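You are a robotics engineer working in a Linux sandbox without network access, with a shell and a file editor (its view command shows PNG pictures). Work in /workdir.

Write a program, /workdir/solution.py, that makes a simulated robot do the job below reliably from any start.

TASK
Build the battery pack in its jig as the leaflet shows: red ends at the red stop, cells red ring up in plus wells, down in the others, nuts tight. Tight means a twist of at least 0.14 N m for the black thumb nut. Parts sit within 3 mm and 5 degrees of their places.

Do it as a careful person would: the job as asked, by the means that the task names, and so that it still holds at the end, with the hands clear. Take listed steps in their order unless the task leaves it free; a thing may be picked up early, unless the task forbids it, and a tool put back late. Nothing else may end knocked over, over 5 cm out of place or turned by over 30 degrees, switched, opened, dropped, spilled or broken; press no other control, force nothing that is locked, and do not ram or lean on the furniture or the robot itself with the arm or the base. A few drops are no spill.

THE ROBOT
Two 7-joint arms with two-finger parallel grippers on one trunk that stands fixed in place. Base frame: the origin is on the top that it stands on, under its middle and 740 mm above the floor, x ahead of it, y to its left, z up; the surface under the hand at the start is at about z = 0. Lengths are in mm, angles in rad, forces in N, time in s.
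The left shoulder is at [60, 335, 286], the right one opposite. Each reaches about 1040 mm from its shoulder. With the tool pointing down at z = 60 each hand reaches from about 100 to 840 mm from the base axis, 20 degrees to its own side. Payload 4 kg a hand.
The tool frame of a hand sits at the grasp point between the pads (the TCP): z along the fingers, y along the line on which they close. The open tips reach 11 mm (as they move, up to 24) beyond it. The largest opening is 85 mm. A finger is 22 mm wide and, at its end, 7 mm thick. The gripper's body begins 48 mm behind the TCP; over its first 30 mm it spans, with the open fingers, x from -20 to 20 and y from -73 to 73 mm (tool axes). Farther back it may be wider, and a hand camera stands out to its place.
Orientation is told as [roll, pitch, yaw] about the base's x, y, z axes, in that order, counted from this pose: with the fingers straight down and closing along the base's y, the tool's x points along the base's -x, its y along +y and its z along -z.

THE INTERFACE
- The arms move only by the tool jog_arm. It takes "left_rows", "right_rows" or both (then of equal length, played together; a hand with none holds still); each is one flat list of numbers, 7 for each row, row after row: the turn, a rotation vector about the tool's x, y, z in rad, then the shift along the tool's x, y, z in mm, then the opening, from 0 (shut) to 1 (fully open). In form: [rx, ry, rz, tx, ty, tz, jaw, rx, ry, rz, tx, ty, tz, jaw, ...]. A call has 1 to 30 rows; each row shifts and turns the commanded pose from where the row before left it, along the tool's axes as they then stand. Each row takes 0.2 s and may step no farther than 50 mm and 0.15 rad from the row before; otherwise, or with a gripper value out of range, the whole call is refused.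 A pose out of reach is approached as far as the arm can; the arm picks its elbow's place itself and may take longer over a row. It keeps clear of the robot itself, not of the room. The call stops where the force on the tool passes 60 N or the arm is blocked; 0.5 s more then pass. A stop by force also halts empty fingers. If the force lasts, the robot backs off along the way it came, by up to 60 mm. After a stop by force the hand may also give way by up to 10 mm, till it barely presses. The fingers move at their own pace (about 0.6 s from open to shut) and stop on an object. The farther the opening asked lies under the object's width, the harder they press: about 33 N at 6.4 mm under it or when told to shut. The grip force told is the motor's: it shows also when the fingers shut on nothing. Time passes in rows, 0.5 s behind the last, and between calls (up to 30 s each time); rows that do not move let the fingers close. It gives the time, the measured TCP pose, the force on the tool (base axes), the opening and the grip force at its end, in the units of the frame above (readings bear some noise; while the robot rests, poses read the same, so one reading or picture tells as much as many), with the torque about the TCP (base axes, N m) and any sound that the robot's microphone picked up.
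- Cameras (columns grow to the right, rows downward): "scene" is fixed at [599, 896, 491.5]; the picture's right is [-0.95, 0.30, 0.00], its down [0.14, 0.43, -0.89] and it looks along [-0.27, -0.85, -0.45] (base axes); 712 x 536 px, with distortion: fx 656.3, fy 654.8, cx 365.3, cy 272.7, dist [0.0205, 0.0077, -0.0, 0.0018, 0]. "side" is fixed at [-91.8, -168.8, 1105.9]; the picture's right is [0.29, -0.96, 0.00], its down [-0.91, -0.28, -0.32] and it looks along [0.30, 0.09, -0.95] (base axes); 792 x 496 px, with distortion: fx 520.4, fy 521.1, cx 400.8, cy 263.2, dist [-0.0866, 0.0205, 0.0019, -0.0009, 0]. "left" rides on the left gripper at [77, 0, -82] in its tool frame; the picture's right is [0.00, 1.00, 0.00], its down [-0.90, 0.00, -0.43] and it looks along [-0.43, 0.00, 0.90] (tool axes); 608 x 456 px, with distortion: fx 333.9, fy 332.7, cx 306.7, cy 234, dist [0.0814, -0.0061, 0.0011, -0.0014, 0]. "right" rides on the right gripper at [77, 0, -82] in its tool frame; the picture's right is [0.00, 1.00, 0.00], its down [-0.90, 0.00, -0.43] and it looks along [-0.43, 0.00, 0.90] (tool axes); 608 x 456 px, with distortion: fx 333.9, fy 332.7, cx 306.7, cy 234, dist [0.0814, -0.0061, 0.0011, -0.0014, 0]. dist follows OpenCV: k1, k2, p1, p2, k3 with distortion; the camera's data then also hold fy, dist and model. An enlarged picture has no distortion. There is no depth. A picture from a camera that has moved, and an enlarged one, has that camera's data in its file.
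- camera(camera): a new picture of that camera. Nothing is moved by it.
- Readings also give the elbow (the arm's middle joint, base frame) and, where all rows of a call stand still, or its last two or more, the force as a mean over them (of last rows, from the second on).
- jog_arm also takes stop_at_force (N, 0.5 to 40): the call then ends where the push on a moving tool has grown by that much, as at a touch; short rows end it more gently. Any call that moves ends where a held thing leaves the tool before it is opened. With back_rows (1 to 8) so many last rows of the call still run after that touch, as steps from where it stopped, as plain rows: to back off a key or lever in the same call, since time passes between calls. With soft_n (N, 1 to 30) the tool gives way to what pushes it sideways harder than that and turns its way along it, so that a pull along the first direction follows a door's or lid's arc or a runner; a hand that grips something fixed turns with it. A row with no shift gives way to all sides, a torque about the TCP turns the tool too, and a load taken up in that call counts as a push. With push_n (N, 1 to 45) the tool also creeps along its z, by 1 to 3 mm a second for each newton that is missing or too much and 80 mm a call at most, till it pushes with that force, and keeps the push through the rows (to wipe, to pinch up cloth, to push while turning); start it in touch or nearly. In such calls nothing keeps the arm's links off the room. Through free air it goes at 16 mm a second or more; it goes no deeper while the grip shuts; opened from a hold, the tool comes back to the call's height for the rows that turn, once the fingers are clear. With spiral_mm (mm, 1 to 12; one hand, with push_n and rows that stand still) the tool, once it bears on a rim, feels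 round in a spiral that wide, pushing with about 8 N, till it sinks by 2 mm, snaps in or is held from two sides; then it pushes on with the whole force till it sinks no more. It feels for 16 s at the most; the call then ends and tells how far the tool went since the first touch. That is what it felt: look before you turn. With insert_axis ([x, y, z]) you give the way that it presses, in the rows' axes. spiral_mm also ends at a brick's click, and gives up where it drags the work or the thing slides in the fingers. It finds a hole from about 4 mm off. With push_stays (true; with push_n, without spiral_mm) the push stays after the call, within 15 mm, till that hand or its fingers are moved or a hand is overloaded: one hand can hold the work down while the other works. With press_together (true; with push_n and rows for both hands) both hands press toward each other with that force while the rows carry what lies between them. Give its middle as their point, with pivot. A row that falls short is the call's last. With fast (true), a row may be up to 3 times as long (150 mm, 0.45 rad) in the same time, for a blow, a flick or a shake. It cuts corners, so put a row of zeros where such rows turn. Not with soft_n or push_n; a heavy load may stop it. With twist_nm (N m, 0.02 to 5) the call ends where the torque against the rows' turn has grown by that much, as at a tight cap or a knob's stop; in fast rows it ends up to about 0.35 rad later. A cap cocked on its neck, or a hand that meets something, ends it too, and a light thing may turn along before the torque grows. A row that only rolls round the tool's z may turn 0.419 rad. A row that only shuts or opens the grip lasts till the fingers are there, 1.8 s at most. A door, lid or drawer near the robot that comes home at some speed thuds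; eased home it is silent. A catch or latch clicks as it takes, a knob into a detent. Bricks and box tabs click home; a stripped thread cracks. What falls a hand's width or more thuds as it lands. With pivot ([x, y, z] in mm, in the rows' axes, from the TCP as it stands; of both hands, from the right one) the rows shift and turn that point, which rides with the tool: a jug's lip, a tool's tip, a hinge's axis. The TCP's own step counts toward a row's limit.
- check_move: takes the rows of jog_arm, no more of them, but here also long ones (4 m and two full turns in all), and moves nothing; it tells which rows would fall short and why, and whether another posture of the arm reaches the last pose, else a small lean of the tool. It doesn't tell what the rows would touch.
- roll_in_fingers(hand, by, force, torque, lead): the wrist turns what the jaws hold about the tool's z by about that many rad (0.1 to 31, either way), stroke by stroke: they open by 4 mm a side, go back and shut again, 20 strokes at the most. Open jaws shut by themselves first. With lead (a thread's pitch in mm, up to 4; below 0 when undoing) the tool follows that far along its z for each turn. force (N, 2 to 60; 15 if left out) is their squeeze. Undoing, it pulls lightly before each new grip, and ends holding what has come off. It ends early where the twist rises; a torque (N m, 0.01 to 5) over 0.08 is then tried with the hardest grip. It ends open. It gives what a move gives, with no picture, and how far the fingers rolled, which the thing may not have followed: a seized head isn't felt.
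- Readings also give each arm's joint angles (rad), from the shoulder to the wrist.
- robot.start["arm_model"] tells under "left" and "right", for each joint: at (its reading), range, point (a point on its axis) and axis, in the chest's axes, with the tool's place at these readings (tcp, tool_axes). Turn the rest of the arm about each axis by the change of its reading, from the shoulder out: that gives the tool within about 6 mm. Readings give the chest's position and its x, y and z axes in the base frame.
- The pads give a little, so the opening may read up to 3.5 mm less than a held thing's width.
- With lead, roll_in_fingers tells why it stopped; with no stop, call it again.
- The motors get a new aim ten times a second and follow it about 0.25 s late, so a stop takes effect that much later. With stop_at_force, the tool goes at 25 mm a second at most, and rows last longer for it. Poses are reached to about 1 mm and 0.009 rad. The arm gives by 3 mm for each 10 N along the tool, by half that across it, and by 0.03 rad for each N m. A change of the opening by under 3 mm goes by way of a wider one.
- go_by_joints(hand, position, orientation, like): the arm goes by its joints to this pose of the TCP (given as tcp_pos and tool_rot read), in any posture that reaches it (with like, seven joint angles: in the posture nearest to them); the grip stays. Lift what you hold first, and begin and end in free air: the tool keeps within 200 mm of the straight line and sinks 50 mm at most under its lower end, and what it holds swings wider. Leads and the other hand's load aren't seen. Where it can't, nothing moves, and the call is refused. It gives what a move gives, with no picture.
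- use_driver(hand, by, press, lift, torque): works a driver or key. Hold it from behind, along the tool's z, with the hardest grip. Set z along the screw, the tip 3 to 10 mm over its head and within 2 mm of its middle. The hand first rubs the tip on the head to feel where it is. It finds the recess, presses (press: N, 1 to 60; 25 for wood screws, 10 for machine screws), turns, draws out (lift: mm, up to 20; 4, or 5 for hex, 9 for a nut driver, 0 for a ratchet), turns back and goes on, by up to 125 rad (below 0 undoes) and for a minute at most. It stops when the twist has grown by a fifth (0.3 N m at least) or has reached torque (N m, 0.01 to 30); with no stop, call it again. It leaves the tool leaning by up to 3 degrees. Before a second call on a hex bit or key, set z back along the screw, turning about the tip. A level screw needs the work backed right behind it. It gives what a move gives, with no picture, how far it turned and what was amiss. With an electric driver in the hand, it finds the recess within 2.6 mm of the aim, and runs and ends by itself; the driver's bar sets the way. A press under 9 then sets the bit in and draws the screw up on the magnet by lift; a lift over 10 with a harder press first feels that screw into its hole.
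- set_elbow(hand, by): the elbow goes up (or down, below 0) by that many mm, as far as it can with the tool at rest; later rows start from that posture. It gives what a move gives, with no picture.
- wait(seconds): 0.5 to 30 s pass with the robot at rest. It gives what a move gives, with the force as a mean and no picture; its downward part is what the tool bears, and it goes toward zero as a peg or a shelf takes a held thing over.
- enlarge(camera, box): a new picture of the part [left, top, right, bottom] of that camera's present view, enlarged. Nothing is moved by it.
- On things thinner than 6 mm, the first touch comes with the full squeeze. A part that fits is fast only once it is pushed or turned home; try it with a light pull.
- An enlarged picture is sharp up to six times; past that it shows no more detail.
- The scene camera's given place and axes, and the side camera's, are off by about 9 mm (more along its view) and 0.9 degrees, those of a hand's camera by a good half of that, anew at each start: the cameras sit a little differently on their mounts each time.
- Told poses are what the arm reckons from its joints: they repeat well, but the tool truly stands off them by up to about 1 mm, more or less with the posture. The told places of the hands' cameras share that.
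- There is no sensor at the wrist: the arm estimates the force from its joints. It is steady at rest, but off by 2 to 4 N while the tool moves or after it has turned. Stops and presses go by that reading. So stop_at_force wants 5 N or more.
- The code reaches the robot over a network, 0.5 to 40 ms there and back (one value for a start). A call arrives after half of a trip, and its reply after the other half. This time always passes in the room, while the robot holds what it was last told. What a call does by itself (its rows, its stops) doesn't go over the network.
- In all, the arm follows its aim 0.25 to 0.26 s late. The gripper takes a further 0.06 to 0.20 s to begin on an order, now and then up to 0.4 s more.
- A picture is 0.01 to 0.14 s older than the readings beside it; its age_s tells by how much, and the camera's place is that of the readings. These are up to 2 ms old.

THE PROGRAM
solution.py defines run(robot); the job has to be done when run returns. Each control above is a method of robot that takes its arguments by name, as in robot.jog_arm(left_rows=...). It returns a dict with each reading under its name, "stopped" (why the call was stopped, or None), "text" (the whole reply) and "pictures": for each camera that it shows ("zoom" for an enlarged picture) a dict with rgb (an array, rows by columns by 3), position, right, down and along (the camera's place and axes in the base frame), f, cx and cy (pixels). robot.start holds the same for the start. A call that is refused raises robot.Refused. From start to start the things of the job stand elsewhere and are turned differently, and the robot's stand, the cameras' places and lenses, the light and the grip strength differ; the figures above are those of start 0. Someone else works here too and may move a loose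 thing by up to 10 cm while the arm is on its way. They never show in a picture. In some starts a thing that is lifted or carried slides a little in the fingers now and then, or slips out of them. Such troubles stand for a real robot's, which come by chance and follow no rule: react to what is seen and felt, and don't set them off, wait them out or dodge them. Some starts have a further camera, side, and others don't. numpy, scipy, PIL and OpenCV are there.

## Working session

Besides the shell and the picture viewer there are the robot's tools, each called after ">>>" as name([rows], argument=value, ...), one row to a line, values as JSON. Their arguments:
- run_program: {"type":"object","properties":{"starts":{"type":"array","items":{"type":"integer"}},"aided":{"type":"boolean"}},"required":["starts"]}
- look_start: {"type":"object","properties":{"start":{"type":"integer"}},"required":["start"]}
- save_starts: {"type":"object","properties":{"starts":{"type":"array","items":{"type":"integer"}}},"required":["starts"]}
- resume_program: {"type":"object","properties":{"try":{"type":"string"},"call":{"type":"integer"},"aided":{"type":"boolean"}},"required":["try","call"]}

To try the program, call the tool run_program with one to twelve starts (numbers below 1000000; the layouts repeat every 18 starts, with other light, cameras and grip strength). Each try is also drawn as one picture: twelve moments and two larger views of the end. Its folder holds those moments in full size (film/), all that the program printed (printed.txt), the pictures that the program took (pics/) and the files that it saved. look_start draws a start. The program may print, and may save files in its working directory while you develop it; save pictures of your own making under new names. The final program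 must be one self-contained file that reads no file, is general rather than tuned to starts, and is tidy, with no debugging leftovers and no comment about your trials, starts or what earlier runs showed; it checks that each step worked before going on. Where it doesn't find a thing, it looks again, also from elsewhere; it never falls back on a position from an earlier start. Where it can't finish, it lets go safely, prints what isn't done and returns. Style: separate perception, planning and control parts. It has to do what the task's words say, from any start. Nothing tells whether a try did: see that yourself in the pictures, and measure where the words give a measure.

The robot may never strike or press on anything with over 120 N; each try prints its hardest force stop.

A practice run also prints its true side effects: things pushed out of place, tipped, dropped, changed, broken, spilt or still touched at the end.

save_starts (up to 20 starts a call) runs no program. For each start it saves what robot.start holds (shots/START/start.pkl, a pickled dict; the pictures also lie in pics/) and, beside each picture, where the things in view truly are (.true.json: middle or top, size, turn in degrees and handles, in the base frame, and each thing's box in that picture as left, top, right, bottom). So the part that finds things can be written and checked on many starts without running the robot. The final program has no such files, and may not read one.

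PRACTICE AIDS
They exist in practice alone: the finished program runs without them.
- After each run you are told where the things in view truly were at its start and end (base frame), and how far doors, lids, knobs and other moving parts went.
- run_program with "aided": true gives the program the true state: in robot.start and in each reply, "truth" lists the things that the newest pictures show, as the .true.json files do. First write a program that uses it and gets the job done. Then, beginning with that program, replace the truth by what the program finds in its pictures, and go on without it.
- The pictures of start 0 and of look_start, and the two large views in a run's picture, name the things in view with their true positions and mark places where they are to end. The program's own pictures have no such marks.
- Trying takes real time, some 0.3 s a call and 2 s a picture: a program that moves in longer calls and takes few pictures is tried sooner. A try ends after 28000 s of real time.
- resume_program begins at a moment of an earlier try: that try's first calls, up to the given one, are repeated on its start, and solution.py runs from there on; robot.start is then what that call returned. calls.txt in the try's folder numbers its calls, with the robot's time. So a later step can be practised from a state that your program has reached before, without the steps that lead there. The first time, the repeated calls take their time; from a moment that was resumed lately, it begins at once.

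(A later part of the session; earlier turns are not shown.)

```bash
cd /workdir; cat src/45_detection.py
```

```text
# =============================================================================
# Perception: finding things in pictures
# =============================================================================

NUT_SHOWS = 0.5                      # the least share of its edges that a nut shows in a close view


class Evidence:
    """For each pixel of a view: by how much each colour would explain it better than what is known."""

    def __init__(self, view, world, without=()):
        self.view = view
        self.likeness = view.odds @ LIKENESS
        self.robot = view.silhouette(solid.corners(4.0) for solid in view.robot)
        self.taken = np.zeros_like(self.robot)
        self.expected = np.zeros(view.odds.shape, bool)
        self.expected[..., TABLE] = True
        self.expected[..., GREY:WHITE + 1] = ~view.silhouette([world.table_corners])[..., None]
        for thing in world.standing(without):
            self.explain(thing)

    def explain(self, thing):
        kind, solids = thing.kind, placed(thing.pose, thing.kind.shape.bulk)
        if kind in PLATES:
            self.expected[self.view.silhouette([solids.pop(0).corners(2.0)]), GREY] = True
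        covered = self.view.silhouette(solid.corners(12.0 if kind in TALL else 1.5) for solid in solids)
        colours = kind.shape.colours[kind.shape.colours < OTHER]
        self.expected[covered] |= kind in TALL or (LIKENESS[:, colours] > 0.25).any(1)
        holes = [s for s in placed(thing.pose, kind.solids) if s.mark and s.colour in (OTHER, DARK)]
        self.expected[self.view.silhouette(hole.corners(2.0) for hole in holes), DARK] = True
        self.taken |= covered
        self.__dict__.pop("gains", None)

    def gains(self):
        gains = self.likeness - (self.view.odds * self.expected).sum(-1, keepdims=True) - np.float32(0.15)
        gains[self.taken] = np.maximum(gains[self.taken], -0.25)
        gains[self.robot] = 0
        return np.pad(gains, ((1, 1), (1, 1), (0, 0)))

    def blobs(self, kind, world):
        """Unexplained patches of a kind's key colour: their areas, and points on them."""
        mask = (self.gains[1:-1, 1:-1, kind.key] > 0.45).astype(np.uint8)
        count, labels, stats, middles = cv2.connectedComponentsWithStats(
            cv2.morphologyEx(mask, cv2.MORPH_OPEN, np.ones((3, 3))))
        height = min(kind.key_middle[2], 40)
        for index, spot in enumerate(self.view.at_height(middles, height)):
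            area = stats[index, cv2.CC_STAT_AREA] / self.view.scale(spot) ** 2
            if index and area > 0.035 * kind.key_area and depth_in(world.table, spot) > -25:
                yield area, np.argwhere(labels == index)[:, ::-1]

    def merit(self, spot, radius):
        """How openly and how steeply the view shows the table round a spot."""
        pixels = self.view.project(spot + radius * np.array([0 * X, X, Y, -X, -Y]))
        columns, rows = np.round(pixels[self.view.holds(pixels)]).astype(int).T
        return (~self.robot[rows, columns]).sum() / 5 * unit(self.view.eye - spot)[2]

    def sample(self, kind, poses):
        """Where a kind's surface patches fall at each pose, and how much of the picture each covers."""
        view, surface = self.view, kind.surface
        frames = (inv(view.pose) @ poses).astype(np.float32)
        points = frames[:, :3, :3] @ surface.points.T.astype(np.float32) + frames[:, :3, 3:]
        normals = frames[:, :3, :3] @ surface.normals.T.astype(np.float32)
        depths = np.maximum(points[:, 2], 30)
        shares = np.maximum(-(points * normals).sum(1), 0) * surface.areas.astype(np.float32) / depths ** 3
        columns, rows = (np.clip(points[:, k] / depths * view.focal[k] + view.centre[k] + 1.5, 0, view.size[k] + 1)
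                         .astype(np.int32) for k in (0, 1))
        return rows, columns, shares

    def score(self, kind, poses, near):
        """The area, at the distance of near, that a kind explains at each pose."""
        rows, columns, shares = self.sample(kind, poses)
        depth = self.view.focal[0] / self.view.scale(near)
        return (self.gains[rows, columns, kind.surface.colours] * shares).sum(1) * depth ** 2

    def match(self, kind, where):
        """Which shares of a kind at a pose lie open to view, and show their own colour there."""
        rows, columns, shares = (found[0] for found in self.sample(kind, where[None]))
        shares = shares / max(shares.sum(), 1e-12)
        agree = self.gains[rows, columns, kind.surface.colours] > 0.15
        return shares @ (agree | np.pad(~self.taken & ~self.robot, 1)[rows, columns]), shares @ agree


def trial_poses(kind, up, view, pixels, levels, random):
    """Poses with that side up in which a kind's key colour falls on a patch of pixels."""
    keys = kind.surface.points[kind.surface.colours == kind.key]
    count = 24 if kind.round and abs(up[2]) else 144 if kind.size < 100 else 288
    blend = (np.arange(count) % 4 / 3)[:, None]
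    batches = []
    for level in levels:
        rest = shift(0, 0, level) @ kind.resting(up)
        poses = np.tile(rest, (count, 1, 1))
        poses[:, :3] = spins(2, np.arange(count) * 2 * PI / count) @ rest[:3]
        anchors, targets = (points[random.integers(len(points), size=count)] for points in (keys, pixels))
        anchors = kind.key_middle + blend * (anchors - kind.key_middle)
        targets = pixels.mean(0) + blend * (targets - pixels.mean(0))
        anchors = np.einsum("nij,nj->ni", poses[:, :3, :3], anchors) + poses[:, :3, 3]
        poses[:, :2, 3] += (view.at_height(targets, anchors[:, 2:]) - anchors)[:, :2]
        batches.append(poses)
    return np.vstack(batches)


def climb(kind, start, score, random, rounds, reach):
    """Improves a pose by trying many small changes of it; returns its score and the pose."""
    upright = kind not in PARTS
    arms = carry(start, kind.skin) - carry(start, kind.middle)
    for stride in reach * 0.72 ** np.arange(rounds):
        axes = start[:3, :3]
        levers = np.sqrt((np.cross(arms[:, None], axes.T) ** 2).sum(2).mean(0))
        steps = random.normal(size=(40, 6)) * stride * (random.random((40, 6)) < 0.6)
        steps[:, 3:] = np.clip(steps[:, 3:] / np.maximum(levers, 25), -0.3, 0.3) @ axes.T
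        steps *= (1, 1, 0, 0, 0, 1) if upright else (1, 1, 0.6, 0.6, 0.6, 1)
        steps[0] = 0
        middle = carry(start, kind.middle)

        def changed(by):
            poses = np.tile(start, (len(by), 1, 1))
            poses[:, :3, 3] -= middle
            poses[:, :3] = Rotation.from_rotvec(by[:, 3:]).as_matrix() @ poses[:, :3]
            poses[:, :3, 3] += middle + by[:, :3]
            return poses

        order = np.argsort(-score(changed(steps)))
        finalists = changed(np.array([steps[order[:count]].mean(0) for count in (1, 3, 8)]))
        scores = score(finalists)
        start = finalists[scores.argmax()]
    return scores.max(), start


def search(kind, batches, levels, evidence, random):
    """For each batch of trial poses that shows promise, the pose near them that explains the views best."""
    near = (batches[0] @ np.r_[kind.middle, 1])[:, :3].mean(0)
    ups = np.array([twin[:3, :3] @ up for up in kind.ups for twin in kind.twins])
    hull = kind.skin[::3].T

    def score(poses):
        lean = 1 - (poses[:, 2, :3] @ ups.T).max(1)
        afloat = np.abs((poses[:, 2, :3] @ hull).min(1) + poses[:, 2, 3] - np.c_[levels]).min(0)
        found = sum(e.score(kind, poses, near) for e in evidence) / len(evidence)
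        return found / kind.face - (0.5 if kind.size > 100 else 1.5) * lean - 0.02 * np.maximum(afloat - 2, 0)

    reach, found = 4 + kind.size / 25, []
    scores = [score(trials) for trials in batches]
    for trials, values in zip(batches, scores):
        if values.max() < max(map(np.max, scores)) - 0.35 and trials is not batches[0]:
            continue
        starts = []
        for index in np.argsort(-values)[:60]:
            if len(starts) < 4 and not any(kind.alike(trials[index], old, 25 + kind.size / 8, 0.5) for old in starts):
                starts.append(trials[index])
        climbed = sorted((climb(kind, start, score, random, 5, reach) for start in starts), key=lambda c: -c[0])
        rivals = [c for c in climbed[1:] if c[0] > climbed[0][0] - 0.2
                  and not kind.alike(c[1], climbed[0][1], 10 + kind.size / 20, 0.6) and kind is not NUT]
        found += [climb(kind, start, score, random, 8, reach / 2) for value, start in climbed[:1] + rivals[:1]
                  if value > -0.1]
    return [(value, where) for value, where in found
            if value > max(f[0] for f in found) - (0.5 if kind is NUT else 0.25)]


def bore_contrast(nut, view):
    """By how much a nut's bore is darker than all of the face round it, as a log ratio."""
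    def ring(radius):
        return np.array([radius * ray_of(k * PI / 5) for k in range(10)])

    middles = np.vstack([np.zeros(3), ring(0.8), ring(1.6)]) + 11 * Z
    points = middles[:, None] + np.vstack([np.zeros(3), ring(5.8)])
    pixels = view.project(carry(nut.pose, points)).astype(np.float32)
    logs = np.log(cv2.remap(view.blurred(0.7), pixels, None, cv2.INTER_CUBIC).clip(0).mean(2) + 3)
    return max(0.0, (logs[:, 1:].min(1) - logs[:, 0] - 0.5 * np.ptp(logs[:, 1:], axis=1)).max())


def refit(thing, views, world, span):
    """Fits a thing's edges to views, lying flat if what is under it allows that; returns the fit's support."""
    kind, others = thing.kind, world.solids([thing])
    for view in views:
        view.blockers = Shape(view.robot + others)

    def fitted(start, spread):
        guess, cameras = Guess(kind.shape, start, spread), [view.pose for view in views]
        fit([guess], views, span)
        for view, camera in zip(views, cameras):
            view.pose = camera
        return guess

    flat = (6, 6, 0.3, 0.002, 0.002, 0.1)
    best = fitted(thing.pose, (6, 6, 5, 0.12, 0.12, 0.1) if kind in PARTS else flat)
    if kind in PARTS:
        least = 0.3 if carry(best.pose, kind.skin)[:, 2].min() < -5 else best.support - 0.1
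        bearing = world.grounded(thing, best.pose, views[-1].eye)
        rests = [(rest, flat) for start in (bearing, thing.pose) if (rest := world.laid_flat(thing, start)) is not None]
        rests = rests[:1] + [(bearing, (6, 6, 0.4, 0.06, 0.06, 0.1))]
        best = next((guess for guess in itertools.starmap(fitted, rests) if guess.support > least), best)
    thing.pose = kind.unspun(best.pose)
    return best.support


def shows(thing, evidence, least=0.55):
    """Whether enough of a thing lies open to view, and mostly in its own colours."""
    open_share, agreeing = np.sum([e.match(thing.kind, thing.pose) for e in evidence], axis=0)
    return open_share > 0.45 and agreeing > least * open_share


def appraise(thing, score, evidence, world):
    """Fits a thing to the evidence, and tells how much speaks for it there."""
    views = [e.view for e in evidence]
    worth = min(score, 0.8) + 1.5 * refit(thing, views, world, 4.0) - 0.15 * (thing.pose[2, 2] < 0.7)
    worth -= 0.08 * max(0, -2 - thing.skin[:, 2].min())
    if thing.kind is NUT:
        bore = min(1.0, 3 * max(bore_contrast(thing, view) for view in views))
        worth += bore - 0.65 if thing.pose[2, 2] > 0.7 else -0.35
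    return worth


def candidates(kind, view, pixels, evidence, world, random):
    """Things of a kind that may lie on a patch of pixels, each with its worth."""
    levels = world.levels(view, pixels.mean(0)) + [18] * (kind is BOARD) if kind in PARTS else [0]
    batches = [trial_poses(kind, up, view, pixels, levels, random) for up in kind.ups]
    for score, where in search(kind, batches, levels, evidence, random):
        thing = Thing(kind, where)
        if score > 0.1 and shows(thing, evidence) and (kind not in PARTS or not world.buried(thing)):
            yield appraise(thing, score, evidence, world), thing


def detect(world, views, kinds, eager=False):
    """Adds to the world the missing things of these kinds that the views show."""
    random = np.random.default_rng(len(world.things))
    evidence = [Evidence(view, world) for view in views] if world.missing(kinds) else []
    for kind in world.missing(kinds):
        least = (1.35 if kind in PARTS else 0.7) - 0.25 * eager
        known = None
        while known != len(world.things) and world.missing([kind]):
            known, found = len(world.things), []
            tried = [spot for phantom, spot in world.phantoms if phantom is kind]
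            blobs = sorted(((abs(math.log(area / (0.3 * kind.key_area))), pixels, e) for e in evidence
                            for area, pixels in e.blobs(kind, world)), key=lambda blob: blob[0])
            budget = len(tried) + (36 if kind is NUT else 12)
            for _, pixels, seen_in in blobs:
                spot = seen_in.view.at_height(pixels.mean(0), min(kind.key_middle[2], 40))
                if len(tried) < budget and all(norm((spot - old)[:2]) > 8 + kind.size / 12 for old in tried):
                    tried.append(spot)
                    best = sorted(evidence, key=lambda e: -e.merit(spot, kind.size / 2))[:3]
                    best = [e for e in best if e is seen_in or e.merit(spot, kind.size / 2) > 0.25] or [seen_in]
                    found += [(*c, best) for c in candidates(kind, seen_in.view, pixels, best, world, random)]
            for worth, thing, best in sorted(found, key=lambda f: -f[0]):
                if (worth > least and world.missing([kind]) and shows(thing, best, 0.3)
                        and (kind not in PARTS or not world.buried(thing))):
                    world.things.append(thing)
                    for e in evidence:
                        e.explain(thing)


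def presence(thing, view, world, without=()):
    """Which share of a thing lies open to a view, and how much of that shows in its colours, give or take 3 mm."""
    surface = thing.kind.surface
    points = carry(thing.pose, surface.points)
    rays = unit(points - view.eye)
    shares = np.maximum(-(rays * (surface.normals @ thing.pose[:3, :3].T)).sum(1), 0) * surface.areas
    shares /= shares.sum()
    hidden = Shape(view.robot + world.solids([thing, *without])).cast(view.eye, rays, 2.0)[0]
    shares *= (hidden > np.linalg.norm(points - view.eye, axis=1) - 4) & (rays @ view.pose[:3, 2] > 0.3)
    shares *= view.holds(view.project(points), 8)
    best = 0.0
    for dx, dy in itertools.product((0, -3, 3), repeat=2):
        columns, rows = np.round(np.clip(view.project(points + (dx, dy, 0)), 0, view.size - 1)).astype(int).T
        best = max(best, shares @ ((view.odds[rows, columns] * LIKENESS.T[surface.colours]).sum(1) > 0.25))
    return shares.sum(), best / max(shares.sum(), 1e-9)


def review(world, view, focus=None):
    """Forgets the loose parts that a view shows to be gone, and fits those near the focus anew."""
    for thing in world.loose():
        open_share, agreeing = presence(thing, view, world)
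        steep = unit(view.eye - thing.middle)[2] > 0.6
        if open_share > 0.4 and agreeing < (0.2 if thing.kind is NUT else 0.45) and steep:
            world.things.remove(thing)
            world.lost_at = thing.middle
        elif open_share > 0.6 and focus is not None and np.linalg.norm(thing.skin - focus, axis=1).min() < 110:
            before = thing.pose
            if refit(thing, [view], world, 5.0) < 0.55:
                thing.pose = before


def link_scorer(view, near):
    """A function that tells how well a link at a pose lies on a close view's pixels, plate and handle apart."""
    zoom = 4 / view.scale(near)
    corner = view.project(near) * zoom - 140
    window = cv2.warpAffine(view.blurred(0.7), np.c_[np.eye(2) * zoom, -corner], (280, 280))
    red, green, blue = np.moveaxis(window, 2, 0)
    warm = np.clip(10 * (red - blue) / (red + blue + 10) - 1.2, -1, 1) * (green > 0)
    coppery = np.clip(20 * (0.32 - (green - blue) / np.maximum(red - blue, 1)), -1, 1)
    coppery *= warm.clip(0) * np.clip((red - 45) / 40, 0, 1)
    gains, corners = (warm + 1.5 * coppery, warm - 0.5 * coppery), np.array([s.corners() for s in LINK.solids])

    def score(where):
        labels = np.zeros(warm.shape, np.uint8)
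        outlines = np.round((view.project(carry(where, corners)) * zoom - corner) * 16).astype(np.int32)
        for solid in (0, 1) if carry(inv(where), view.eye)[2] > corners[0, :, 2].max() else (1, 0):
            cv2.fillConvexPoly(labels, cv2.convexHull(outlines[solid]), solid + 1, shift=4)
        return sum(gain[labels == solid + 1].sum() for solid, gain in enumerate(gains)) / 4 ** 2 / LINK.face

    return score


def settle_link(link, view, world):
    """A link's pose with the right one of its four long sides down; their edges alone look much alike."""
    match, random = link_scorer(view, link.middle), np.random.default_rng(0)
    level = np.median(world.heights_under(link, link.skin + 6 * Z))
    flat = shift(view.at_height(view.project(link.middle), level + 6.5)) @ turn(Z, heading(link.pose))

    def score(poses):
        lean = 1 - np.abs(poses[:, 2, 1:3]).max(1)
        afloat = np.abs((poses[:, 2, :3] @ LINK.skin.T).min(1) + poses[:, 2, 3] - level)
        return [match(where) for where in poses] - 1.5 * lean - 0.03 * afloat

    found = [climb(LINK, flat @ turn(X, k * PI / 2) @ shift(-LINK.middle), score, random, 9, 4.0) for k in range(4)]
    return max(found + [(match(link.pose) + 0.06, link.pose)], key=lambda entry: entry[0])[1]


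def grain_of(view, near):
    """A function that tells, for pixels near a point, how plainly an edge runs there (length, up to 1)
    and which way (twice its normal's angle), as complex numbers; blurred by so many mm."""
    zoom = 5 / view.scale(near)
    corner = view.project(near) * zoom - 180
    window = cv2.warpAffine(view.blurred(0.7), np.c_[np.eye(2) * zoom, -corner], (360, 360),
                            borderMode=cv2.BORDER_REPLICATE)
    logs = cv2.GaussianBlur(np.log(window.clip(0) + 10), (0, 0), 1.0)
    grain = ((cv2.Sobel(logs, -1, 1, 0) + 1j * cv2.Sobel(logs, -1, 0, 1)) ** 2).mean(2)
    grain /= np.abs(grain) + 2 * np.median(np.abs(grain)) + 0.01
    grain = np.dstack([grain.real, grain.imag]).astype(np.float32)
    blurred = functools.cache(lambda blur: cv2.GaussianBlur(grain, (0, 0), 5 * blur))
    return lambda pixels, blur: cv2.remap(blurred(blur), np.float32(pixels * zoom - corner), None,
                                          cv2.INTER_LINEAR) @ [1, 1j]


def nut_scorer(view, near):
    """A function that tells how well nuts at poses lie on a close view's edges; their gloss takes on any colour."""
    grain = grain_of(view, near)
    ring, half = np.arange(24) * PI / 12, np.linspace(-1.3, 1.3, 12)
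    # Per feature: its points' angles from the side that faces the camera, radii and heights, and whether it runs round.
    features = [(ring, 9.7, 5.4, 1), (ring[::2], 2.3, 5.5, 1), (half, 9.7, -5.4, 1),
                (np.repeat((PI / 2, -PI / 2), 3), 9.8, np.tile((-3, 0, 3), 2), 0),
                (np.repeat(0.7 * half, 2), 9.7, np.tile((-2, 2), 12), 0), (ring, 6.2, 5.5, 1)]
    angle, radius, height, circling = np.hstack([np.broadcast_arrays(*feature) for feature in features])[..., None]
    ends = np.cumsum([len(feature[0]) for feature in features[:-1]])

    def score(poses, blur=0.2):
        middles = (poses @ np.r_[NUT.middle, 1])[:, None, :3]
        sights, axes = unit(view.eye - middles), poses[:, None, :3, 2]
        axes = axes * np.sign((sights * axes).sum(2, keepdims=True))
        front = unit(np.cross(np.cross(axes, sights), axes))
        outward = np.cos(angle) * front + np.sin(angle) * np.cross(axes, front)
        points = middles + radius * outward + height * axes
        pixels = view.project(points)
        runs = unit(view.project(points + 0.1 * np.where(circling, np.cross(axes, outward), axes)) - pixels) @ [1, -1j]
        found = grain(pixels, blur)
        rim, bore, far_rim, flanks, knurl, _ = (part.mean(1) for part in np.split(-(found * runs ** 2).real, ends, 1))
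        unevenness, facing = np.abs(found[:, ends[-1]:]).mean(1), (sights * axes).sum((1, 2))
        face, side = np.minimum(1, 2.5 * facing), np.minimum(1, 2 * (sights * front).sum((1, 2)))
        return np.average([rim, bore - face * unevenness, far_rim, flanks, np.minimum(1, 2 * knurl)], 0,
                          [1 + face, 2 * face, side, side, 1.5 * (1 - facing) ** 2])

    return score


def settle_nut(nut, views, world):
    """Fits a nut to close views, be it standing, leaning or lying; tells how plainly it shows in the last one."""
    view, before, middle, random = views[-1], nut.pose, nut.middle, np.random.default_rng(0)
    match, levels = nut_scorer(view, middle), np.percentile(world.heights_under(nut, nut.skin + 6 * Z), (5, 50, 95))
    leaning_cost = 0.15 if np.ptp(levels) > 2 else 0.6

    def score(poses):
        tilt = arc(np.abs(poses[:, 2, 2]))
        afloat = np.abs((poses[:, 2, :3] @ NUT.skin.T).min(1) + poses[:, 2, 3] - levels[:, None]).min(0)
        return (match(poses) - leaning_cost * np.minimum(np.minimum(tilt, PI / 2 - tilt), 0.4)
                - 0.04 * np.maximum(afloat - 1, 0))

    foot = view.at_height(view.project(middle), levels[1] + 7) - 7 * Z
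    shifts = np.array([shift(foot + (x, y, 0)) for x, y in itertools.product(np.arange(-14, 14.1, 1.4), repeat=2)])
    starts = [before]
    for up, count, span in ((Z, 1, 0), (unit(Z + 0.35 * X), 6, 2 * PI), (X, 15, PI)):
        poses = np.array([shifts @ turn(Z, k * span / count) @ NUT.resting(up) for k in range(count)])
        values = np.array([match(batch, 0.5) for batch in poses])
        starts += [poses[k, values[k].argmax()] for k in np.argsort(-values.max(1))[:2]]
    worth, where = max((climb(NUT, start, score, random, 9, 1.5) for start in starts), key=lambda entry: entry[0])
    refit(nut, views, world, 3.0)
    if nut.pose[2, 2] < 0.7 or score(nut.pose[None])[0] < worth - 0.12:
        if (where[2, 2] if abs(where[2, 2]) > 0.5 else where[:3, 2] @ before[:3, 2]) < 0:
            where = where @ shift(NUT.middle) @ turn(X, PI) @ shift(-NUT.middle)
        flat = world.laid_flat(nut, where)
        nut.pose = NUT.unspun(where if flat is None or arc(flat[:3, 2] @ where[:3, 2]) > 0.12 else flat)
    return worth


def nut_suspects(world, views):
    """Nuts on the dark patches that nothing known explains, the likeliest in size first."""
    blobs = [(abs(math.log(area / (0.25 * NUT.key_area))), view, pixels.mean(0))
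             for view in views for area, pixels in Evidence(view, world).blobs(NUT, world)]
    found = []
    for _, view, pixel in sorted(blobs, key=lambda blob: blob[0]):
        spot = view.at_height(pixel, world.levels(view, pixel)[-1] + 3)
        if all(norm(spot - other.middle) > 14 for other in found + world.of(NUT)):
            found.append(Thing(NUT, shift(spot - NUT.middle)))
    return found


def rematch(thing, view, world):
    """Searches a close view for the best pose of a thing near its own; tells whether that is good enough."""
    kind, evidence = thing.kind, [Evidence(view, world)]
    keys = carry(thing.pose, kind.surface.points[kind.surface.colours == kind.key])
    rivals = list(candidates(kind, view, view.project(keys), evidence, world, np.random.default_rng(0)))
    score = evidence[0].score(kind, thing.pose[None], thing.middle)[0] / kind.face
    worth, best = max(rivals + [(appraise(thing, score, evidence, world) + 0.1, thing)], key=lambda rival: rival[0])
    if worth > 1.3:
        thing.pose = settle_link(best, view, world) if kind is LINK else best.pose
    return worth > 1.3


def confirm(thing, view, world):
    """Looks hard at a thing that is to be picked: corrects its pose, or forgets it. Tells whether it is there."""
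    world.things.remove(thing)
    spot = thing.middle
    there = settle_nut(thing, [view], world) > NUT_SHOWS if thing.kind is NUT else rematch(thing, view, world)
    if there:
        world.things.append(thing)
    else:
        world.phantoms.append((thing.kind, spot))
    return there


def unmoved(thing, view, earlier, world):
    """Fits a thing to a view from near by, and to an earlier one. Tells whether it is still there."""
    if thing.kind is NUT:
        return settle_nut(thing, [earlier, view], world) > NUT_SHOWS - 0.1
    before = thing.pose
    open_share, agreeing = presence(thing, view, world)
    gone = open_share > 0.3 and min(agreeing, refit(thing, [view], world, 2.0)) < 0.45
    thing.pose = before
    return not gone and refit(thing, [earlier, view], world, 2.0) > 0.36


def held_guess(kind, where, tool):
    return Guess(kind.shape, where, (4, 0.6, 4, 0.015, 0.08, 0.015), tool)


def slid_poses(kind, where, tool, view, world):
    """Poses that a held part may have slid to: the likeliest by its colours, then a coarse grid."""
    def slid(angles, xs, zs):
        return [tool @ shift(x, 0, z) @ turn(Y, angle) @ inv(tool) @ where
                for angle, x, z in itertools.product(angles, xs, zs)]

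    most = 0.9 if kind.size < 100 else 0.54
    slides = np.array(slid(np.linspace(-most, most, 13), np.arange(-15, 16, 3), np.arange(-6, 19, 3)))
    found = []
    for index in np.argsort(-Evidence(view, world).score(kind, slides, carry(where, kind.middle)))[:100]:
        if len(found) < 3 and not any(kind.alike(slides[index], other, 4, 0.15) for other in found):
            found.append(slides[index])
    return found + slid((0, most / 4, -most / 4), (0, -8, 8), (8, 16, 0))


def locate_held(part, tool, view, world):
    """The fit of a held part in a view of the holding hand's own camera."""
    view.wobble, view.blockers = (0.05, 0.0002), Shape(view.robot)

    def fitted(start):
        guess = held_guess(part.kind, start, tool)
        fit([guess], [view], 4.0)
        agreeing = presence(Thing(part.kind, guess.pose), view, world)[1]
        return guess.support + agreeing, guess

    worth, first = fitted(part.pose)
    found = [(worth + 0.08, first)]
    for start in slid_poses(part.kind, part.pose, tool, view, world) if worth < 1.62 else []:
        worth, rival = fitted(start)
        if rival.support > first.support + 0.05:
            found.append((worth, rival))
            if worth > 1.75:
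                break
    return max(found, key=lambda entry: entry[0])[1]


def locate_on_base(guesses, slot, views, world):
    """Fits a part together with the base of its slot, from one guess after the other
    till one fits well; returns the best fits of the part and of the base."""
    things, shape = world.base(slot)
    level = shift(*things[0].pose[:2, 3], JIG_FLOOR * (slot.base is CASE)) @ turn(Z, heading(things[0].pose))
    cameras, found = [view.pose for view in views], []
    for part in guesses:
        for view, camera in zip(views, cameras):
            view.pose, view.blockers = camera, Shape(view.robot + world.solids(things + [slot.thing]))
        base = Guess(shape, level, (1.5, 1.5, 0.8, 0.002, 0.002, 0.01))
        fit([part, base], views, 3.5)
        if min(part.support, base.support) < 0.8:
            fit([part, base], views, 3.5)
        found.append((part.support + base.support + 0.06 * (not found), part, base))
        if part.support > 0.72:
            break
    return max(found, key=lambda entry: entry[0])[1:]
```

```bash
cd /workdir; cat src/65_skills.py src/68_handler.py
```

```text
# =============================================================================
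# Skills: moving about and looking
# =============================================================================

class Crew:
    """Both arms, moving about one world without meeting."""

    def __init__(self, robot):
        self.arms = [Arm(robot, side) for side in ("left", "right")]
        self.world = World(np.vstack([arm.ground() for arm in self.arms]))
        self.plan = Planner(self.world, self.arms)

    def travel(self, arm, postures, other_stays=False):
        """Takes an arm to the last of postures, after sending the other one home if that is near any of them."""
        postures, other = np.reshape(postures, (-1, 7)), self.plan.other(arm)
        if not (other_stays or other.at_home) and self.plan.crowds(arm, postures):
            self.travel(other, other.home, True)
        if np.abs(postures[-1] - arm.joints).max() < 0.02:
            return
        ways = self.plan.route(arm, postures[-1])
        if not (other_stays or other.at_home) and (ways is None or len(ways) > 2):
            self.travel(other, other.home, True)
            ways = self.plan.route(arm, postures[-1])
        ways = ways or self.plan.route(arm, postures[-1], thorough=True)
        if ways is None:
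            raise Setback(f"the {arm.side} arm has no free way")
        if not all(arm.swing_to(way) for way in ways):
            raise Setback(f"the {arm.side} arm was stopped on its way")

    def rise(self, arm):
        """Lifts a hand, and what it holds, clear of all that lies on the table; opens it if it is empty."""
        points = hand_probes(round(arm.opening))[0]
        lowest = carry(arm.pose, np.vstack([points, arm.load()]) if arm.held else points)[:, 2].min()
        if lowest < CLUTTER_TOP + 10:
            lift, scenery = CLUTTER_TOP + 15 - lowest, self.plan.scenery()
            rooms = [min(scenery.distance(carry(above(arm.pose, share * lift, slanted), points), 4.0).min()
                         for share in (0.25, 0.5, 0.75, 1)) for slanted in (False, True)]
            if not arm.jog(above(arm.pose, lift, rooms[1] > rooms[0] + 4), 15, stop_at_force=25) and arm.short:
                inward = unit((arm.chain.shoulder - arm.pose[:3, 3]) * [1, 1, 0])
                arm.jog(shift(60 * inward + 50 * Z) @ arm.pose, 15)
        if not arm.held:
            arm.set_opening(FULL_OPENING)

    def go_home(self):
        """Sends both arms home, first the one that has a free way."""
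        for arm in sorted(self.arms, key=lambda a: self.plan.route(a, a.home) is None):
            self.travel(arm, arm.home, True)

    def view(self, arm, points=None, rim=8.0, box=None):
        """A picture of a hand's camera: of all that it sees, of a box in that, or enlarged around points."""
        view = (points is not None and arm.close_up(points, rim)) or arm.picture(box)
        view.robot = [solid for a in self.arms for solid in a.solids()] + self.plan.fixtures()
        return view


class Scout:
    """Finds what lies where."""
    FINGER_BOXES = ((0, 290, 221, 456), (387, 290, 608, 456))
    QUARTERS = [(x, y, x + 336, y + 252) for x in (0, 272) for y in (0, 204)]

    def __init__(self, crew):
        self.crew, self.world, self.plan = crew, crew.world, crew.plan

    def lookouts(self, around=None):
        """Moves the arms from lookout to lookout till all of the table, or what lies around a point, has been shown."""
        for _ in range(16):
            spots = self.world.unsearched()
            spots = spots[np.min([np.linalg.norm((spots - a.chain.shoulder)[:, :2], axis=1)
                                  for a in self.crew.arms], axis=0) < 950]
            if around is not None:
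                spots = spots[np.linalg.norm((spots - around)[:, :2], axis=1) < 220]
            found = self.plan.lookout(spots, 25)
            if not found:
                return
            arm, joints = found
            try:
                self.crew.travel(arm, joints)
                yield arm
            except Setback:
                self.world.searched |= in_sight(arm.chain.forward(joints)[2] @ CAMERA, self.world.GRID)

    def survey(self):
        """The first look round, in which the hands' cameras are also calibrated on the open fingers."""
        views, pairs = [], {arm: [] for arm in self.crew.arms}
        for arm in self.crew.arms:
            arm.set_opening(FULL_OPENING)
            arm.jog(shift(0, 0, max(0, 390 - arm.pose[2, 3])) @ arm.pose)
        for arm in itertools.chain(self.crew.arms, self.lookouts()):
            view = self.crew.view(arm)
            self.world.chart(view)
            views.append((arm, view))
            if len(pairs[arm]) < 3:
                pairs[arm].append((copy.copy(view), [arm.picture(box) for box in self.FINGER_BOXES]))
            self.choose_homes()
        for arm in self.crew.arms:
            arm.mount = camera_mount(arm.camera, pairs[arm])
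        for arm, view in views:
            view.pose = view.told @ arm.mount
        detect(self.world, [view for _, view in views], SEARCH_ORDER)
        self.find((LEAFLET, JIG))
        self.world.floor = 0.0
        self.world.add_board_rest()
        self.choose_homes()

    def choose_homes(self):
        for arm in self.crew.arms:
            arm.home = self.plan.home(arm)

    def find(self, kinds):
        """Looks for the missing things of these kinds: near where one was lost, then all over the table."""
        rounds = [(self.world.lost_at, False)] * (self.world.lost_at is not None) + [(None, False), (None, True)]
        whim = self.plan.whim
        for around, eager in rounds:
            if not self.world.missing(kinds):
                break
            self.world.searched[:] = False
            self.plan.whim = whim + 0.6 * eager
            for arm in self.lookouts(around):
                view = self.crew.view(arm)
                self.world.chart(view)
                review(self.world, view)
                detect(self.world, [view], SEARCH_ORDER[:-1] if self.world.floor else BIG_PARTS, eager)
                if NUT in self.world.missing(kinds):
                    self.spot_nuts(arm, [self.crew.view(arm, box=box) for box in self.QUARTERS], 12)
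                if not self.world.missing(kinds):
                    break
        self.plan.whim, self.world.lost_at = whim, None

    def spot_nuts(self, arm, views, most):
        """Looks closely at so many of the patches in views that may be a missing nut."""
        for nut in nut_suspects(self.world, views)[:most]:
            view = self.world.missing([NUT]) and self.crew.view(arm, nut.skin, 20.0)
            if view and settle_nut(nut, [view], self.world) > NUT_SHOWS + 0.03 and not self.world.buried(nut):
                self.world.things.append(nut)

    def check_around(self, arm, focus):
        """Brings the loose parts up to date with what a hand's camera shows."""
        view = self.crew.view(arm)
        review(self.world, view, focus)
        detect(self.world, [view], BIG_PARTS)
        if self.world.missing([NUT]):
            self.spot_nuts(arm, [view], 4)

    def look_at(self, thing):
        """Looks at a loose thing anew, from wherever it shows well."""
        found = self.plan.viewpoint(self.crew.arms, thing.skin[::5], (240, 320, 420), without=[thing], need=0.5)
        if found:
            self.crew.travel(*found)
            self.check_target(found[0], thing)

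    def check_target(self, arm, thing):
        """Looks at a thing from its hover, to see that it is still there, and exactly where."""
        self.check_around(arm, thing.middle)
        view = thing in self.world.things and self.crew.view(arm, thing.skin, 20.0)
        if not view or not confirm(thing, view, self.world):
            self.world.lost_at = thing.middle
            raise Setback(f"the {thing.kind.name} is not where it was")
        return view

    def check_again(self, arm, thing, earlier):
        """Looks at a thing from near by, together with an earlier view."""
        if not unmoved(thing, self.crew.view(arm, thing.skin), earlier, self.world):
            raise Setback(f"the {thing.kind.name} has moved")

    def check_grip(self, arm):
        """Measures how a part sits between the fingers."""
        arm.settle()
        arm.held.pose = arm.likely_part_pose
        found = locate_held(arm.held, arm.pose, self.crew.view(arm, arm.held.skin, 14.0), self.world)
        if found.support > 0.6:
            arm.grip = Grip(inv(found.pose) @ arm.pose, arm.grip.width)

    def sight_handover(self, giver, taker):
        """Where the giver's part is, as the taker reckons places."""
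        skin = carry(giver.part_pose, giver.held.kind.skin)
        own, across = self.crew.view(giver, skin), self.crew.view(taker, skin)
        own.wobble, across.wobble = (0.05, 0.0002), (1.2, 0.004)
        own.blockers = across.blockers = Shape(own.robot)
        told, part = across.pose, held_guess(giver.held.kind, giver.likely_part_pose, giver.pose)
        fit([part], [own, across], 4.0)
        if part.support < 0.45:
            raise Setback(f"the {giver.held.kind.name} is not seen where it was held")
        return told @ inv(across.pose) @ part.pose

    def sight_slot(self, arm, observer, slot):
        """Measures a held part and the base of its slot against each other, from two sides if may be."""
        arm.settle()
        skin, base = carry(arm.part_pose, slot.kind.skin), self.world.of(slot.base)[0]
        views = [self.crew.view(arm, np.vstack([skin, base.skin]))]
        if slot.kind.size < 100:
            views.append(self.crew.view(arm, skin, 14.0))
        for view in views:
            view.wobble = (0.05, 0.0002)
        if observer:
            views.append(self.crew.view(observer, np.vstack([skin, base.skin])))
            views[-1].wobble = (1.2, 0.004)
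        starts = [arm.pose @ turn(Y, pivoted) @ inv(arm.pose) @ arm.likely_part_pose
                  for pivoted in (0, 0.07, -0.07, 0.15, -0.15)]
        part, under = locate_on_base([held_guess(slot.kind, start, arm.pose) for start in starts],
                                     slot, views, self.world)
        if min(part.support, under.support) < 0.5:
            raise Setback(f"the {slot.kind.name} is not seen clearly over its place")
        arm.grip = Grip(inv(part.pose) @ arm.pose, arm.grip.width)
        self.world.place_base(slot, under.pose)

    def sight_seat(self, arms, slot):
        """How a part lies against its seat, in the seat's axes, or None where it is not seen there."""
        thing, base = slot.thing, self.world.of(slot.base)[0]
        points = np.vstack([thing.skin, base.skin]) if slot.kind.size > 100 else thing.skin
        views = [self.crew.view(arm, points, 8.0 if slot.kind.size > 100 else 45.0) for arm in arms]
        for view in views[1:]:
            view.wobble = (1.2, 0.004)
        spread = (2, 2, 0.3 if slot.kind is NUT and len(views) == 1 else 3, 0.03, 0.03, 0.02)
        part, under = locate_on_base([Guess(slot.kind.shape, thing.pose, spread)], slot, views, self.world)
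        least = 0.68 if slot.kind is NUT else 0.55
        if part.support < least or presence(Thing(slot.kind, part.pose), views[0], self.world, [thing])[1] < 0.5:
            return None
        return inv(under.pose @ slot.seat) @ part.pose

    def sight_nut(self, arm, nut):
        """Where a nut on its post is, as that arm reckons places."""
        view = self.crew.view(arm, nut.skin, 20.0)
        view.wobble, view.blockers = (0.05, 0.0002), Shape(view.robot)
        guesses = [Guess(NUT.shape, shift(step * arm.pose[:3, 0]) @ nut.pose, (2, 2, 0.3, 0.01, 0.01, 0.001))
                   for step in (0, 2.5, -2.5)]
        for guess in guesses:
            fit([guess], [view], 3.0)
        best = max(guesses, key=lambda guess: guess.support)
        return (best if best.support > 0.6 else nut).pose[:3, 3]
# =============================================================================
# Skills: handling parts
# =============================================================================

class Handler:
    """Picks parts up, passes them on and puts them in."""

    def __init__(self, crew, scout):
        self.crew, self.scout, self.world, self.plan = crew, scout, crew.world, crew.plan

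    def pick(self, pick):
        thing, arm = pick.thing, pick.reach.arm
        arm.set_opening(FULL_OPENING)
        self.crew.travel(arm, pick.reach.postures)
        first = self.scout.check_target(arm, thing)
        tool, reach = self.renewed(pick)
        if not reach and self.plan.scenery().distance(
                carry(above(tool, NEAR, pick.slanted), hand_probes(round(arm.opening))[0])).min() < 4:
            raise Setback(f"the {thing.kind.name} has to be taken in another way")
        arm.move(above(tool, NEAR, pick.slanted))
        self.scout.check_again(arm, thing, first)
        _, reach = self.renewed(pick)
        if not reach:
            raise Setback(f"the {thing.kind.name} has to be taken in another way")
        arm.set_opening(reach.opening)
        arm.move(above(reach.tool, 24, pick.slanted))
        arm.jog(reach.tool, 4, stop_at_force=10)
        miss = inv(reach.tool) @ arm.pose
        if norm(miss[:3, 3]) > 4:
            raise Setback(f"the fingers met something on the way to the {thing.kind.name}")
        self.grip(arm, thing, Grip(pick.twin @ pick.grip.pose @ shift(miss[:3, 3] * [1, 0, 1]), pick.grip.width))
        arm.move(above(arm.pose, 25, pick.slanted), 6, stop_at_force=25)
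        arm.move(reach.near)
        arm.move(reach.hover)
        self.scout.check_grip(arm)

    def renewed(self, pick):
        """The tool's pose for a pick with its thing where it now is, and the reach to it if there is room."""
        thing, old = pick.thing, pick.reach
        twins = [turn(Z, angle) for angle in np.arange(180) * PI / 90] if thing.kind.round else thing.kind.twins
        pick.twin = min(twins, key=lambda twin: norm(between(old.tool, thing.pose @ twin @ pick.grip.pose)[3:]))
        tool = thing.pose @ pick.twin @ pick.grip.pose
        change = between(old.tool, tool)
        if norm(change[:3]) > 20 or norm(change[3:]) > 0.4:
            raise Setback(f"the {thing.kind.name} lies otherwise than it seemed")
        return tool, self.plan.grasp(old.arm, pick, moved(old.hover, change))

    def grip(self, arm, thing, grip):
        """Shuts the fingers on a thing."""
        opening = arm.opening
        arm.set_opening(0)
        if not arm.fits(grip):
            arm.set_opening(opening)
            raise Setback(f"the fingers did not shut on the {thing.kind.name}")
        arm.held, arm.grip, thing.state = thing, grip, "held"

    def let_go(self, arm, opening):
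        thing, arm.held = arm.held, None
        thing.pose, thing.state = arm.part_pose, "loose"
        arm.set_opening(opening)
        return thing

    def hand_over(self, handover):
        giver, reach = handover.give.arm, handover.take
        taker, thing = reach.arm, giver.held
        self.crew.travel(giver, handover.give.postures[0])
        taker.set_opening(FULL_OPENING)
        self.crew.travel(taker, reach.postures, True)
        before = giver.grip.pose
        self.scout.check_grip(giver)
        slide = between(before, giver.grip.pose)
        if norm(slide[:3]) > 5 or norm(slide[3:]) > 0.15:
            raise Setback(f"the {thing.kind.name} has slid in the fingers")
        tool = self.scout.sight_handover(giver, taker) @ handover.grip.pose
        try:
            taker.move(tool @ shift(-38 * Z))
            taker.set_opening(reach.opening)
            taker.move(tool, 4, stop_at_force=10)
            self.grip(taker, thing, handover.grip)
        except Setback:
            taker.jog(reach.hover, 10)
            raise
        giver.held = None
        try:
            giver.set_opening(handover.give.opening)
        finally:
            giver.jog(giver.pose @ shift(-70 * Z), 15)
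        giver.set_opening(FULL_OPENING)

    def set_down(self, reach):
        arm = reach.arm
        self.crew.travel(arm, reach.postures)
        self.scout.check_around(arm, reach.tool[:3, 3])
        if self.plan.clearance(arm, reach.postures, reach.opening, self.plan.scenery(), arm.load(), -8.0).min() < 0:
            raise Setback("the spot on the table is taken")
        arm.move(reach.near)
        arm.move(shift(0, 0, 12) @ reach.tool)
        arm.jog(shift(0, 0, -4) @ reach.tool, 1.5, stop_at_force=7)
        thing = self.let_go(arm, reach.opening)
        flat = self.world.laid_flat(thing, thing.pose)
        thing.pose = thing.kind.unspun(thing.pose if flat is None else flat)
        self.back_off(reach)
        self.scout.check_around(arm, thing.middle)

    def set_down_here(self, arm):
        """Lowers a part straight down till it bears, and lets go of it."""
        arm.jog(shift(0, 0, -arm.pose[2, 3]) @ arm.pose, 4, stop_at_force=7)
        self.let_go(arm, arm.opening + 10)
        self.crew.rise(arm)

    def back_off(self, reach):
        arm = reach.arm
        arm.jog(above(arm.pose, 24), 8)
        for way in (reach.near, reach.hover):
            if way[2, 3] > arm.pose[2, 3]:
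                arm.jog(pose(arm.pose[:3, :3], way[:3, 3]))
        arm.set_opening(FULL_OPENING)

    def post_observer(self, reach, slot):
        """Brings the other hand's camera to where it sees the slot from the side; None if there is no such place."""
        arm = reach.arm
        observer, low = self.plan.other(arm), shift(0, 0, slot.entry + 6) @ reach.tool
        skin = slot.kind.skin[::max(1, len(slot.kind.skin) // 40)]
        targets = carry(low @ inv(arm.grip.pose), skin)
        hands = [solid for tool in (low, reach.tool) for solid in placed(tool, hand_solids(arm.opening + 8))]
        extra = arm.solids() + hands + arm.chain.solids(reach.postures[0], arm.opening)[-3:]
        unsure = unit(targets.mean(0) - carry(low, CAMERA[:3, 3])) if slot.kind is NUT else reach.tool[:3, 0]
        found = self.plan.viewpoint([observer], targets, (300, 360, 430), 1.0, across=[unsure], extra=extra, need=0.3)
        if found:
            observer.set_opening(FULL_OPENING)
            self.crew.travel(observer, found[1], True)
        return found and observer

    def seated_tool(self, arm, slot):
        """The tool's pose at which the held part sits in its slot."""
        seat, part = self.world.seat(slot), arm.part_pose
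        if slot.kind.round:
            return pose(swing(part[:3, 2], seat[:3, 2]) @ part[:3, :3], seat[:3, 3]) @ arm.grip.pose
        return min((seat @ twin for twin in slot.kind.twins), key=lambda s: norm(between(part, s)[3:])) @ arm.grip.pose

    def align(self, reach, observer, slot):
        """Brings a held part square over its slot, just short of touching."""
        arm = reach.arm
        for look in range(4):
            self.scout.sight_slot(arm, observer, slot)
            tool = self.seated_tool(arm, slot)
            if norm(between(reach.tool, tool)[:3]) > 12 or norm(between(reach.tool, tool)[3:]) > 0.2:
                raise Setback(f"the {slot.kind.name} has slid in the fingers")
            misses = carry(tool, arm.load()) - carry(arm.pose, arm.load())
            if look and np.abs(misses[:, :2]).max() < 0.45:
                return
            arm.move(shift(0, 0, slot.entry + 4) @ tool, 12, stop_at_force=10)
            if look and np.abs(misses[:, :2]).max() < 1.0:
                return

    def lower(self, arm, slot, again):
        """Sinks an aligned part till it bears; tells whether that is in its seat.
        Only the jig is firm enough to feel round on: the pack would tip."""
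        seated = self.seated_tool(arm, slot)[2, 3] + THREAD_LENGTH * (slot.kind is NUT)
        slack = 1.25 if slot.kind is NUT else 3.8 if slot.kind.size > 100 else 2.8
        arm.jog(shift(0, 0, seated - 7 - arm.pose[2, 3]) @ arm.pose, 1.5, stop_at_force=8)
        if again and slot.base is JIG and arm.pose[2, 3] > seated + slack:
            arm.feel_down(3)
            if arm.pose[2, 3] > seated + slack:
                arm.jog(shift(0, 0, seated - 7 - arm.pose[2, 3]) @ arm.pose, 1.5, stop_at_force=8)
        return arm.pose[2, 3] < seated + slack

    def withdraw(self, arm, slot):
        """Lifts a part off its slot again. A nut is first turned back: on the thread, it would lift the pack."""
        clear = shift(0, 0, slot.entry + 8) @ self.seated_tool(arm, slot)
        if slot.kind is NUT:
            arm.move(arm.part_pose @ turn(Z, 1.0) @ arm.grip.pose)
            arm.move(shift(0, 0, clear[2, 3] - arm.pose[2, 3]) @ arm.pose, 8)
        arm.move(clear, 8)

    def insert(self, reach, slot):
        """Puts the held part into its slot, and sees that it sits there."""
        arm, thing = reach.arm, reach.arm.held
        self.crew.travel(arm, reach.postures)
        observer = self.post_observer(reach, slot)
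        before = arm.grip.pose
        self.scout.check_grip(arm)
        if norm(between(before, arm.grip.pose)[:3]) > 8 or norm(between(before, arm.grip.pose)[3:]) > 0.13:
            raise Setback(f"the {slot.kind.name} has slid in the fingers")
        arm.move(reach.near)
        try:
            for attempt, nudge in enumerate((0, 0, 1.2, -1.2)):
                self.align(reach, observer, slot)
                if nudge:
                    arm.move(shift(nudge * unit(arm.pose[:3, 0] * [1, 1, 0])) @ arm.pose)
                if self.lower(arm, slot, attempt > 0):
                    break
                self.withdraw(arm, slot)
            else:
                raise Setback(f"the {slot.kind.name} did not go into its place")
        except Slipped:
            pass
        on_thread = slot.kind is NUT and arm.fits(arm.grip)
        self.let_go(arm, arm.opening if on_thread else reach.opening)
        slot.thing, slot.screwed, thing.pose = thing, 0.0, self.world.seat(slot)
        if on_thread:
            self.start_nut(arm, slot)
            on_thread = arm.feels(arm.grip, reach.opening)
        self.back_off(reach)
        if not on_thread:
            self.check_seat([arm] + [observer] * bool(observer), slot)

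    def start_nut(self, arm, slot):
        """Runs a nut down to just over the cover, which would tilt if one nut pressed on it alone."""
        slot.thing.state = "seated"
        for _ in range(2):
            rolled, resists = arm.roll(THREAD_ANGLE / 2 - 2.5, 0.06)
            slot.screwed += rolled
            if resists:
                break
        slot.thing.pose = shift(0, 0, THREAD_LENGTH * (1 - slot.screwed / THREAD_ANGLE)) @ slot.thing.pose

    def check_seat(self, arms, slot):
        """Notes a part as seated if it is seen so; else it counts as lost, after a second look from elsewhere."""
        thing = slot.thing
        for second_look in (False, True):
            if second_look:
                sights = [unit(thing.middle - carry(arms[0].pose, CAMERA[:3, 3]))]
                found = self.plan.viewpoint(arms[:1], thing.skin[thing.skin[:, 2] > thing.skin[:, 2].max() - 3],
                                            (190, 240, 300), 0.5, sights, without=[thing])
                if found:
                    self.crew.travel(*found)
            offset = self.scout.sight_seat(arms, slot)
            if offset is not None and slot.holds(offset):
                thing.state = "seated"
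                return
        slot.thing = None
        if offset is None:
            self.world.things.remove(thing)
            self.world.lost_at = thing.middle
        else:
            thing.state, thing.pose = "loose", self.world.seat(slot) @ offset
        raise Setback(f"the {slot.kind.name} does not sit in its place")

    def close_in_on_nut(self, slot):
        """Brings a hand's open fingers round a nut on its post, and feels that it is there; returns the reach."""
        nut = slot.thing
        grip = min((g for g in NUT.grips if lean_of(g.pose) < 0.01), key=lambda g: g.cost)
        reaches = [reach for arm in self.crew.arms if (reach := self.plan.put(arm, grip, slot, [nut]))]
        if not reaches:
            raise Setback("no hand reaches the nut")
        reach = min(reaches, key=lambda r: np.abs(r.postures[-1] - r.arm.joints).sum())
        arm = reach.arm
        arm.set_opening(FULL_OPENING)
        self.crew.travel(arm, reach.postures)
        arm.move(reach.near)
        tool = pose(reach.tool[:3, :3], self.scout.sight_nut(arm, nut) + grip.pose[:3, 3])
        arm.set_opening(grip.width + 10)
        arm.move(shift(0, 0, 14) @ tool)
        arm.jog(tool, 3, stop_at_force=10)
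        if arm.pose[2, 3] > tool[2, 3] + 3:
            self.back_off(reach)
            self.check_seat([arm], slot)
            raise Setback("the fingers met something on the way to the nut")
        if not arm.feels(grip, reach.opening):
            self.world.things.remove(nut)
            self.world.lost_at, slot.thing = nut.middle, None
            raise Setback("the nut is not on its post")
        return reach

    def tighten(self, slot):
        """Turns a started nut till it is tight; tells how far it turned. One that jams is undone again."""
        nut, reach = slot.thing, self.close_in_on_nut(slot)
        arm, turned, tight = reach.arm, 0.0, False
        for torque in NUT_TORQUES:
            rolled, tight = arm.roll(30.0, torque)
            turned += rolled
            if tight:
                break
        slot.screwed += turned
        jammed = tight and slot.screwed < THREAD_ANGLE / 4
        if jammed:
            arm.roll(-slot.screwed - PI, 0.3)
        nut.pose = self.world.seat(slot)
        arm.set_opening(reach.opening + 2)
        self.back_off(reach)
        if jammed or not tight:
            nut.state, slot.thing = "loose", None
            raise Setback("the nut has not taken the thread")
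        return turned
```

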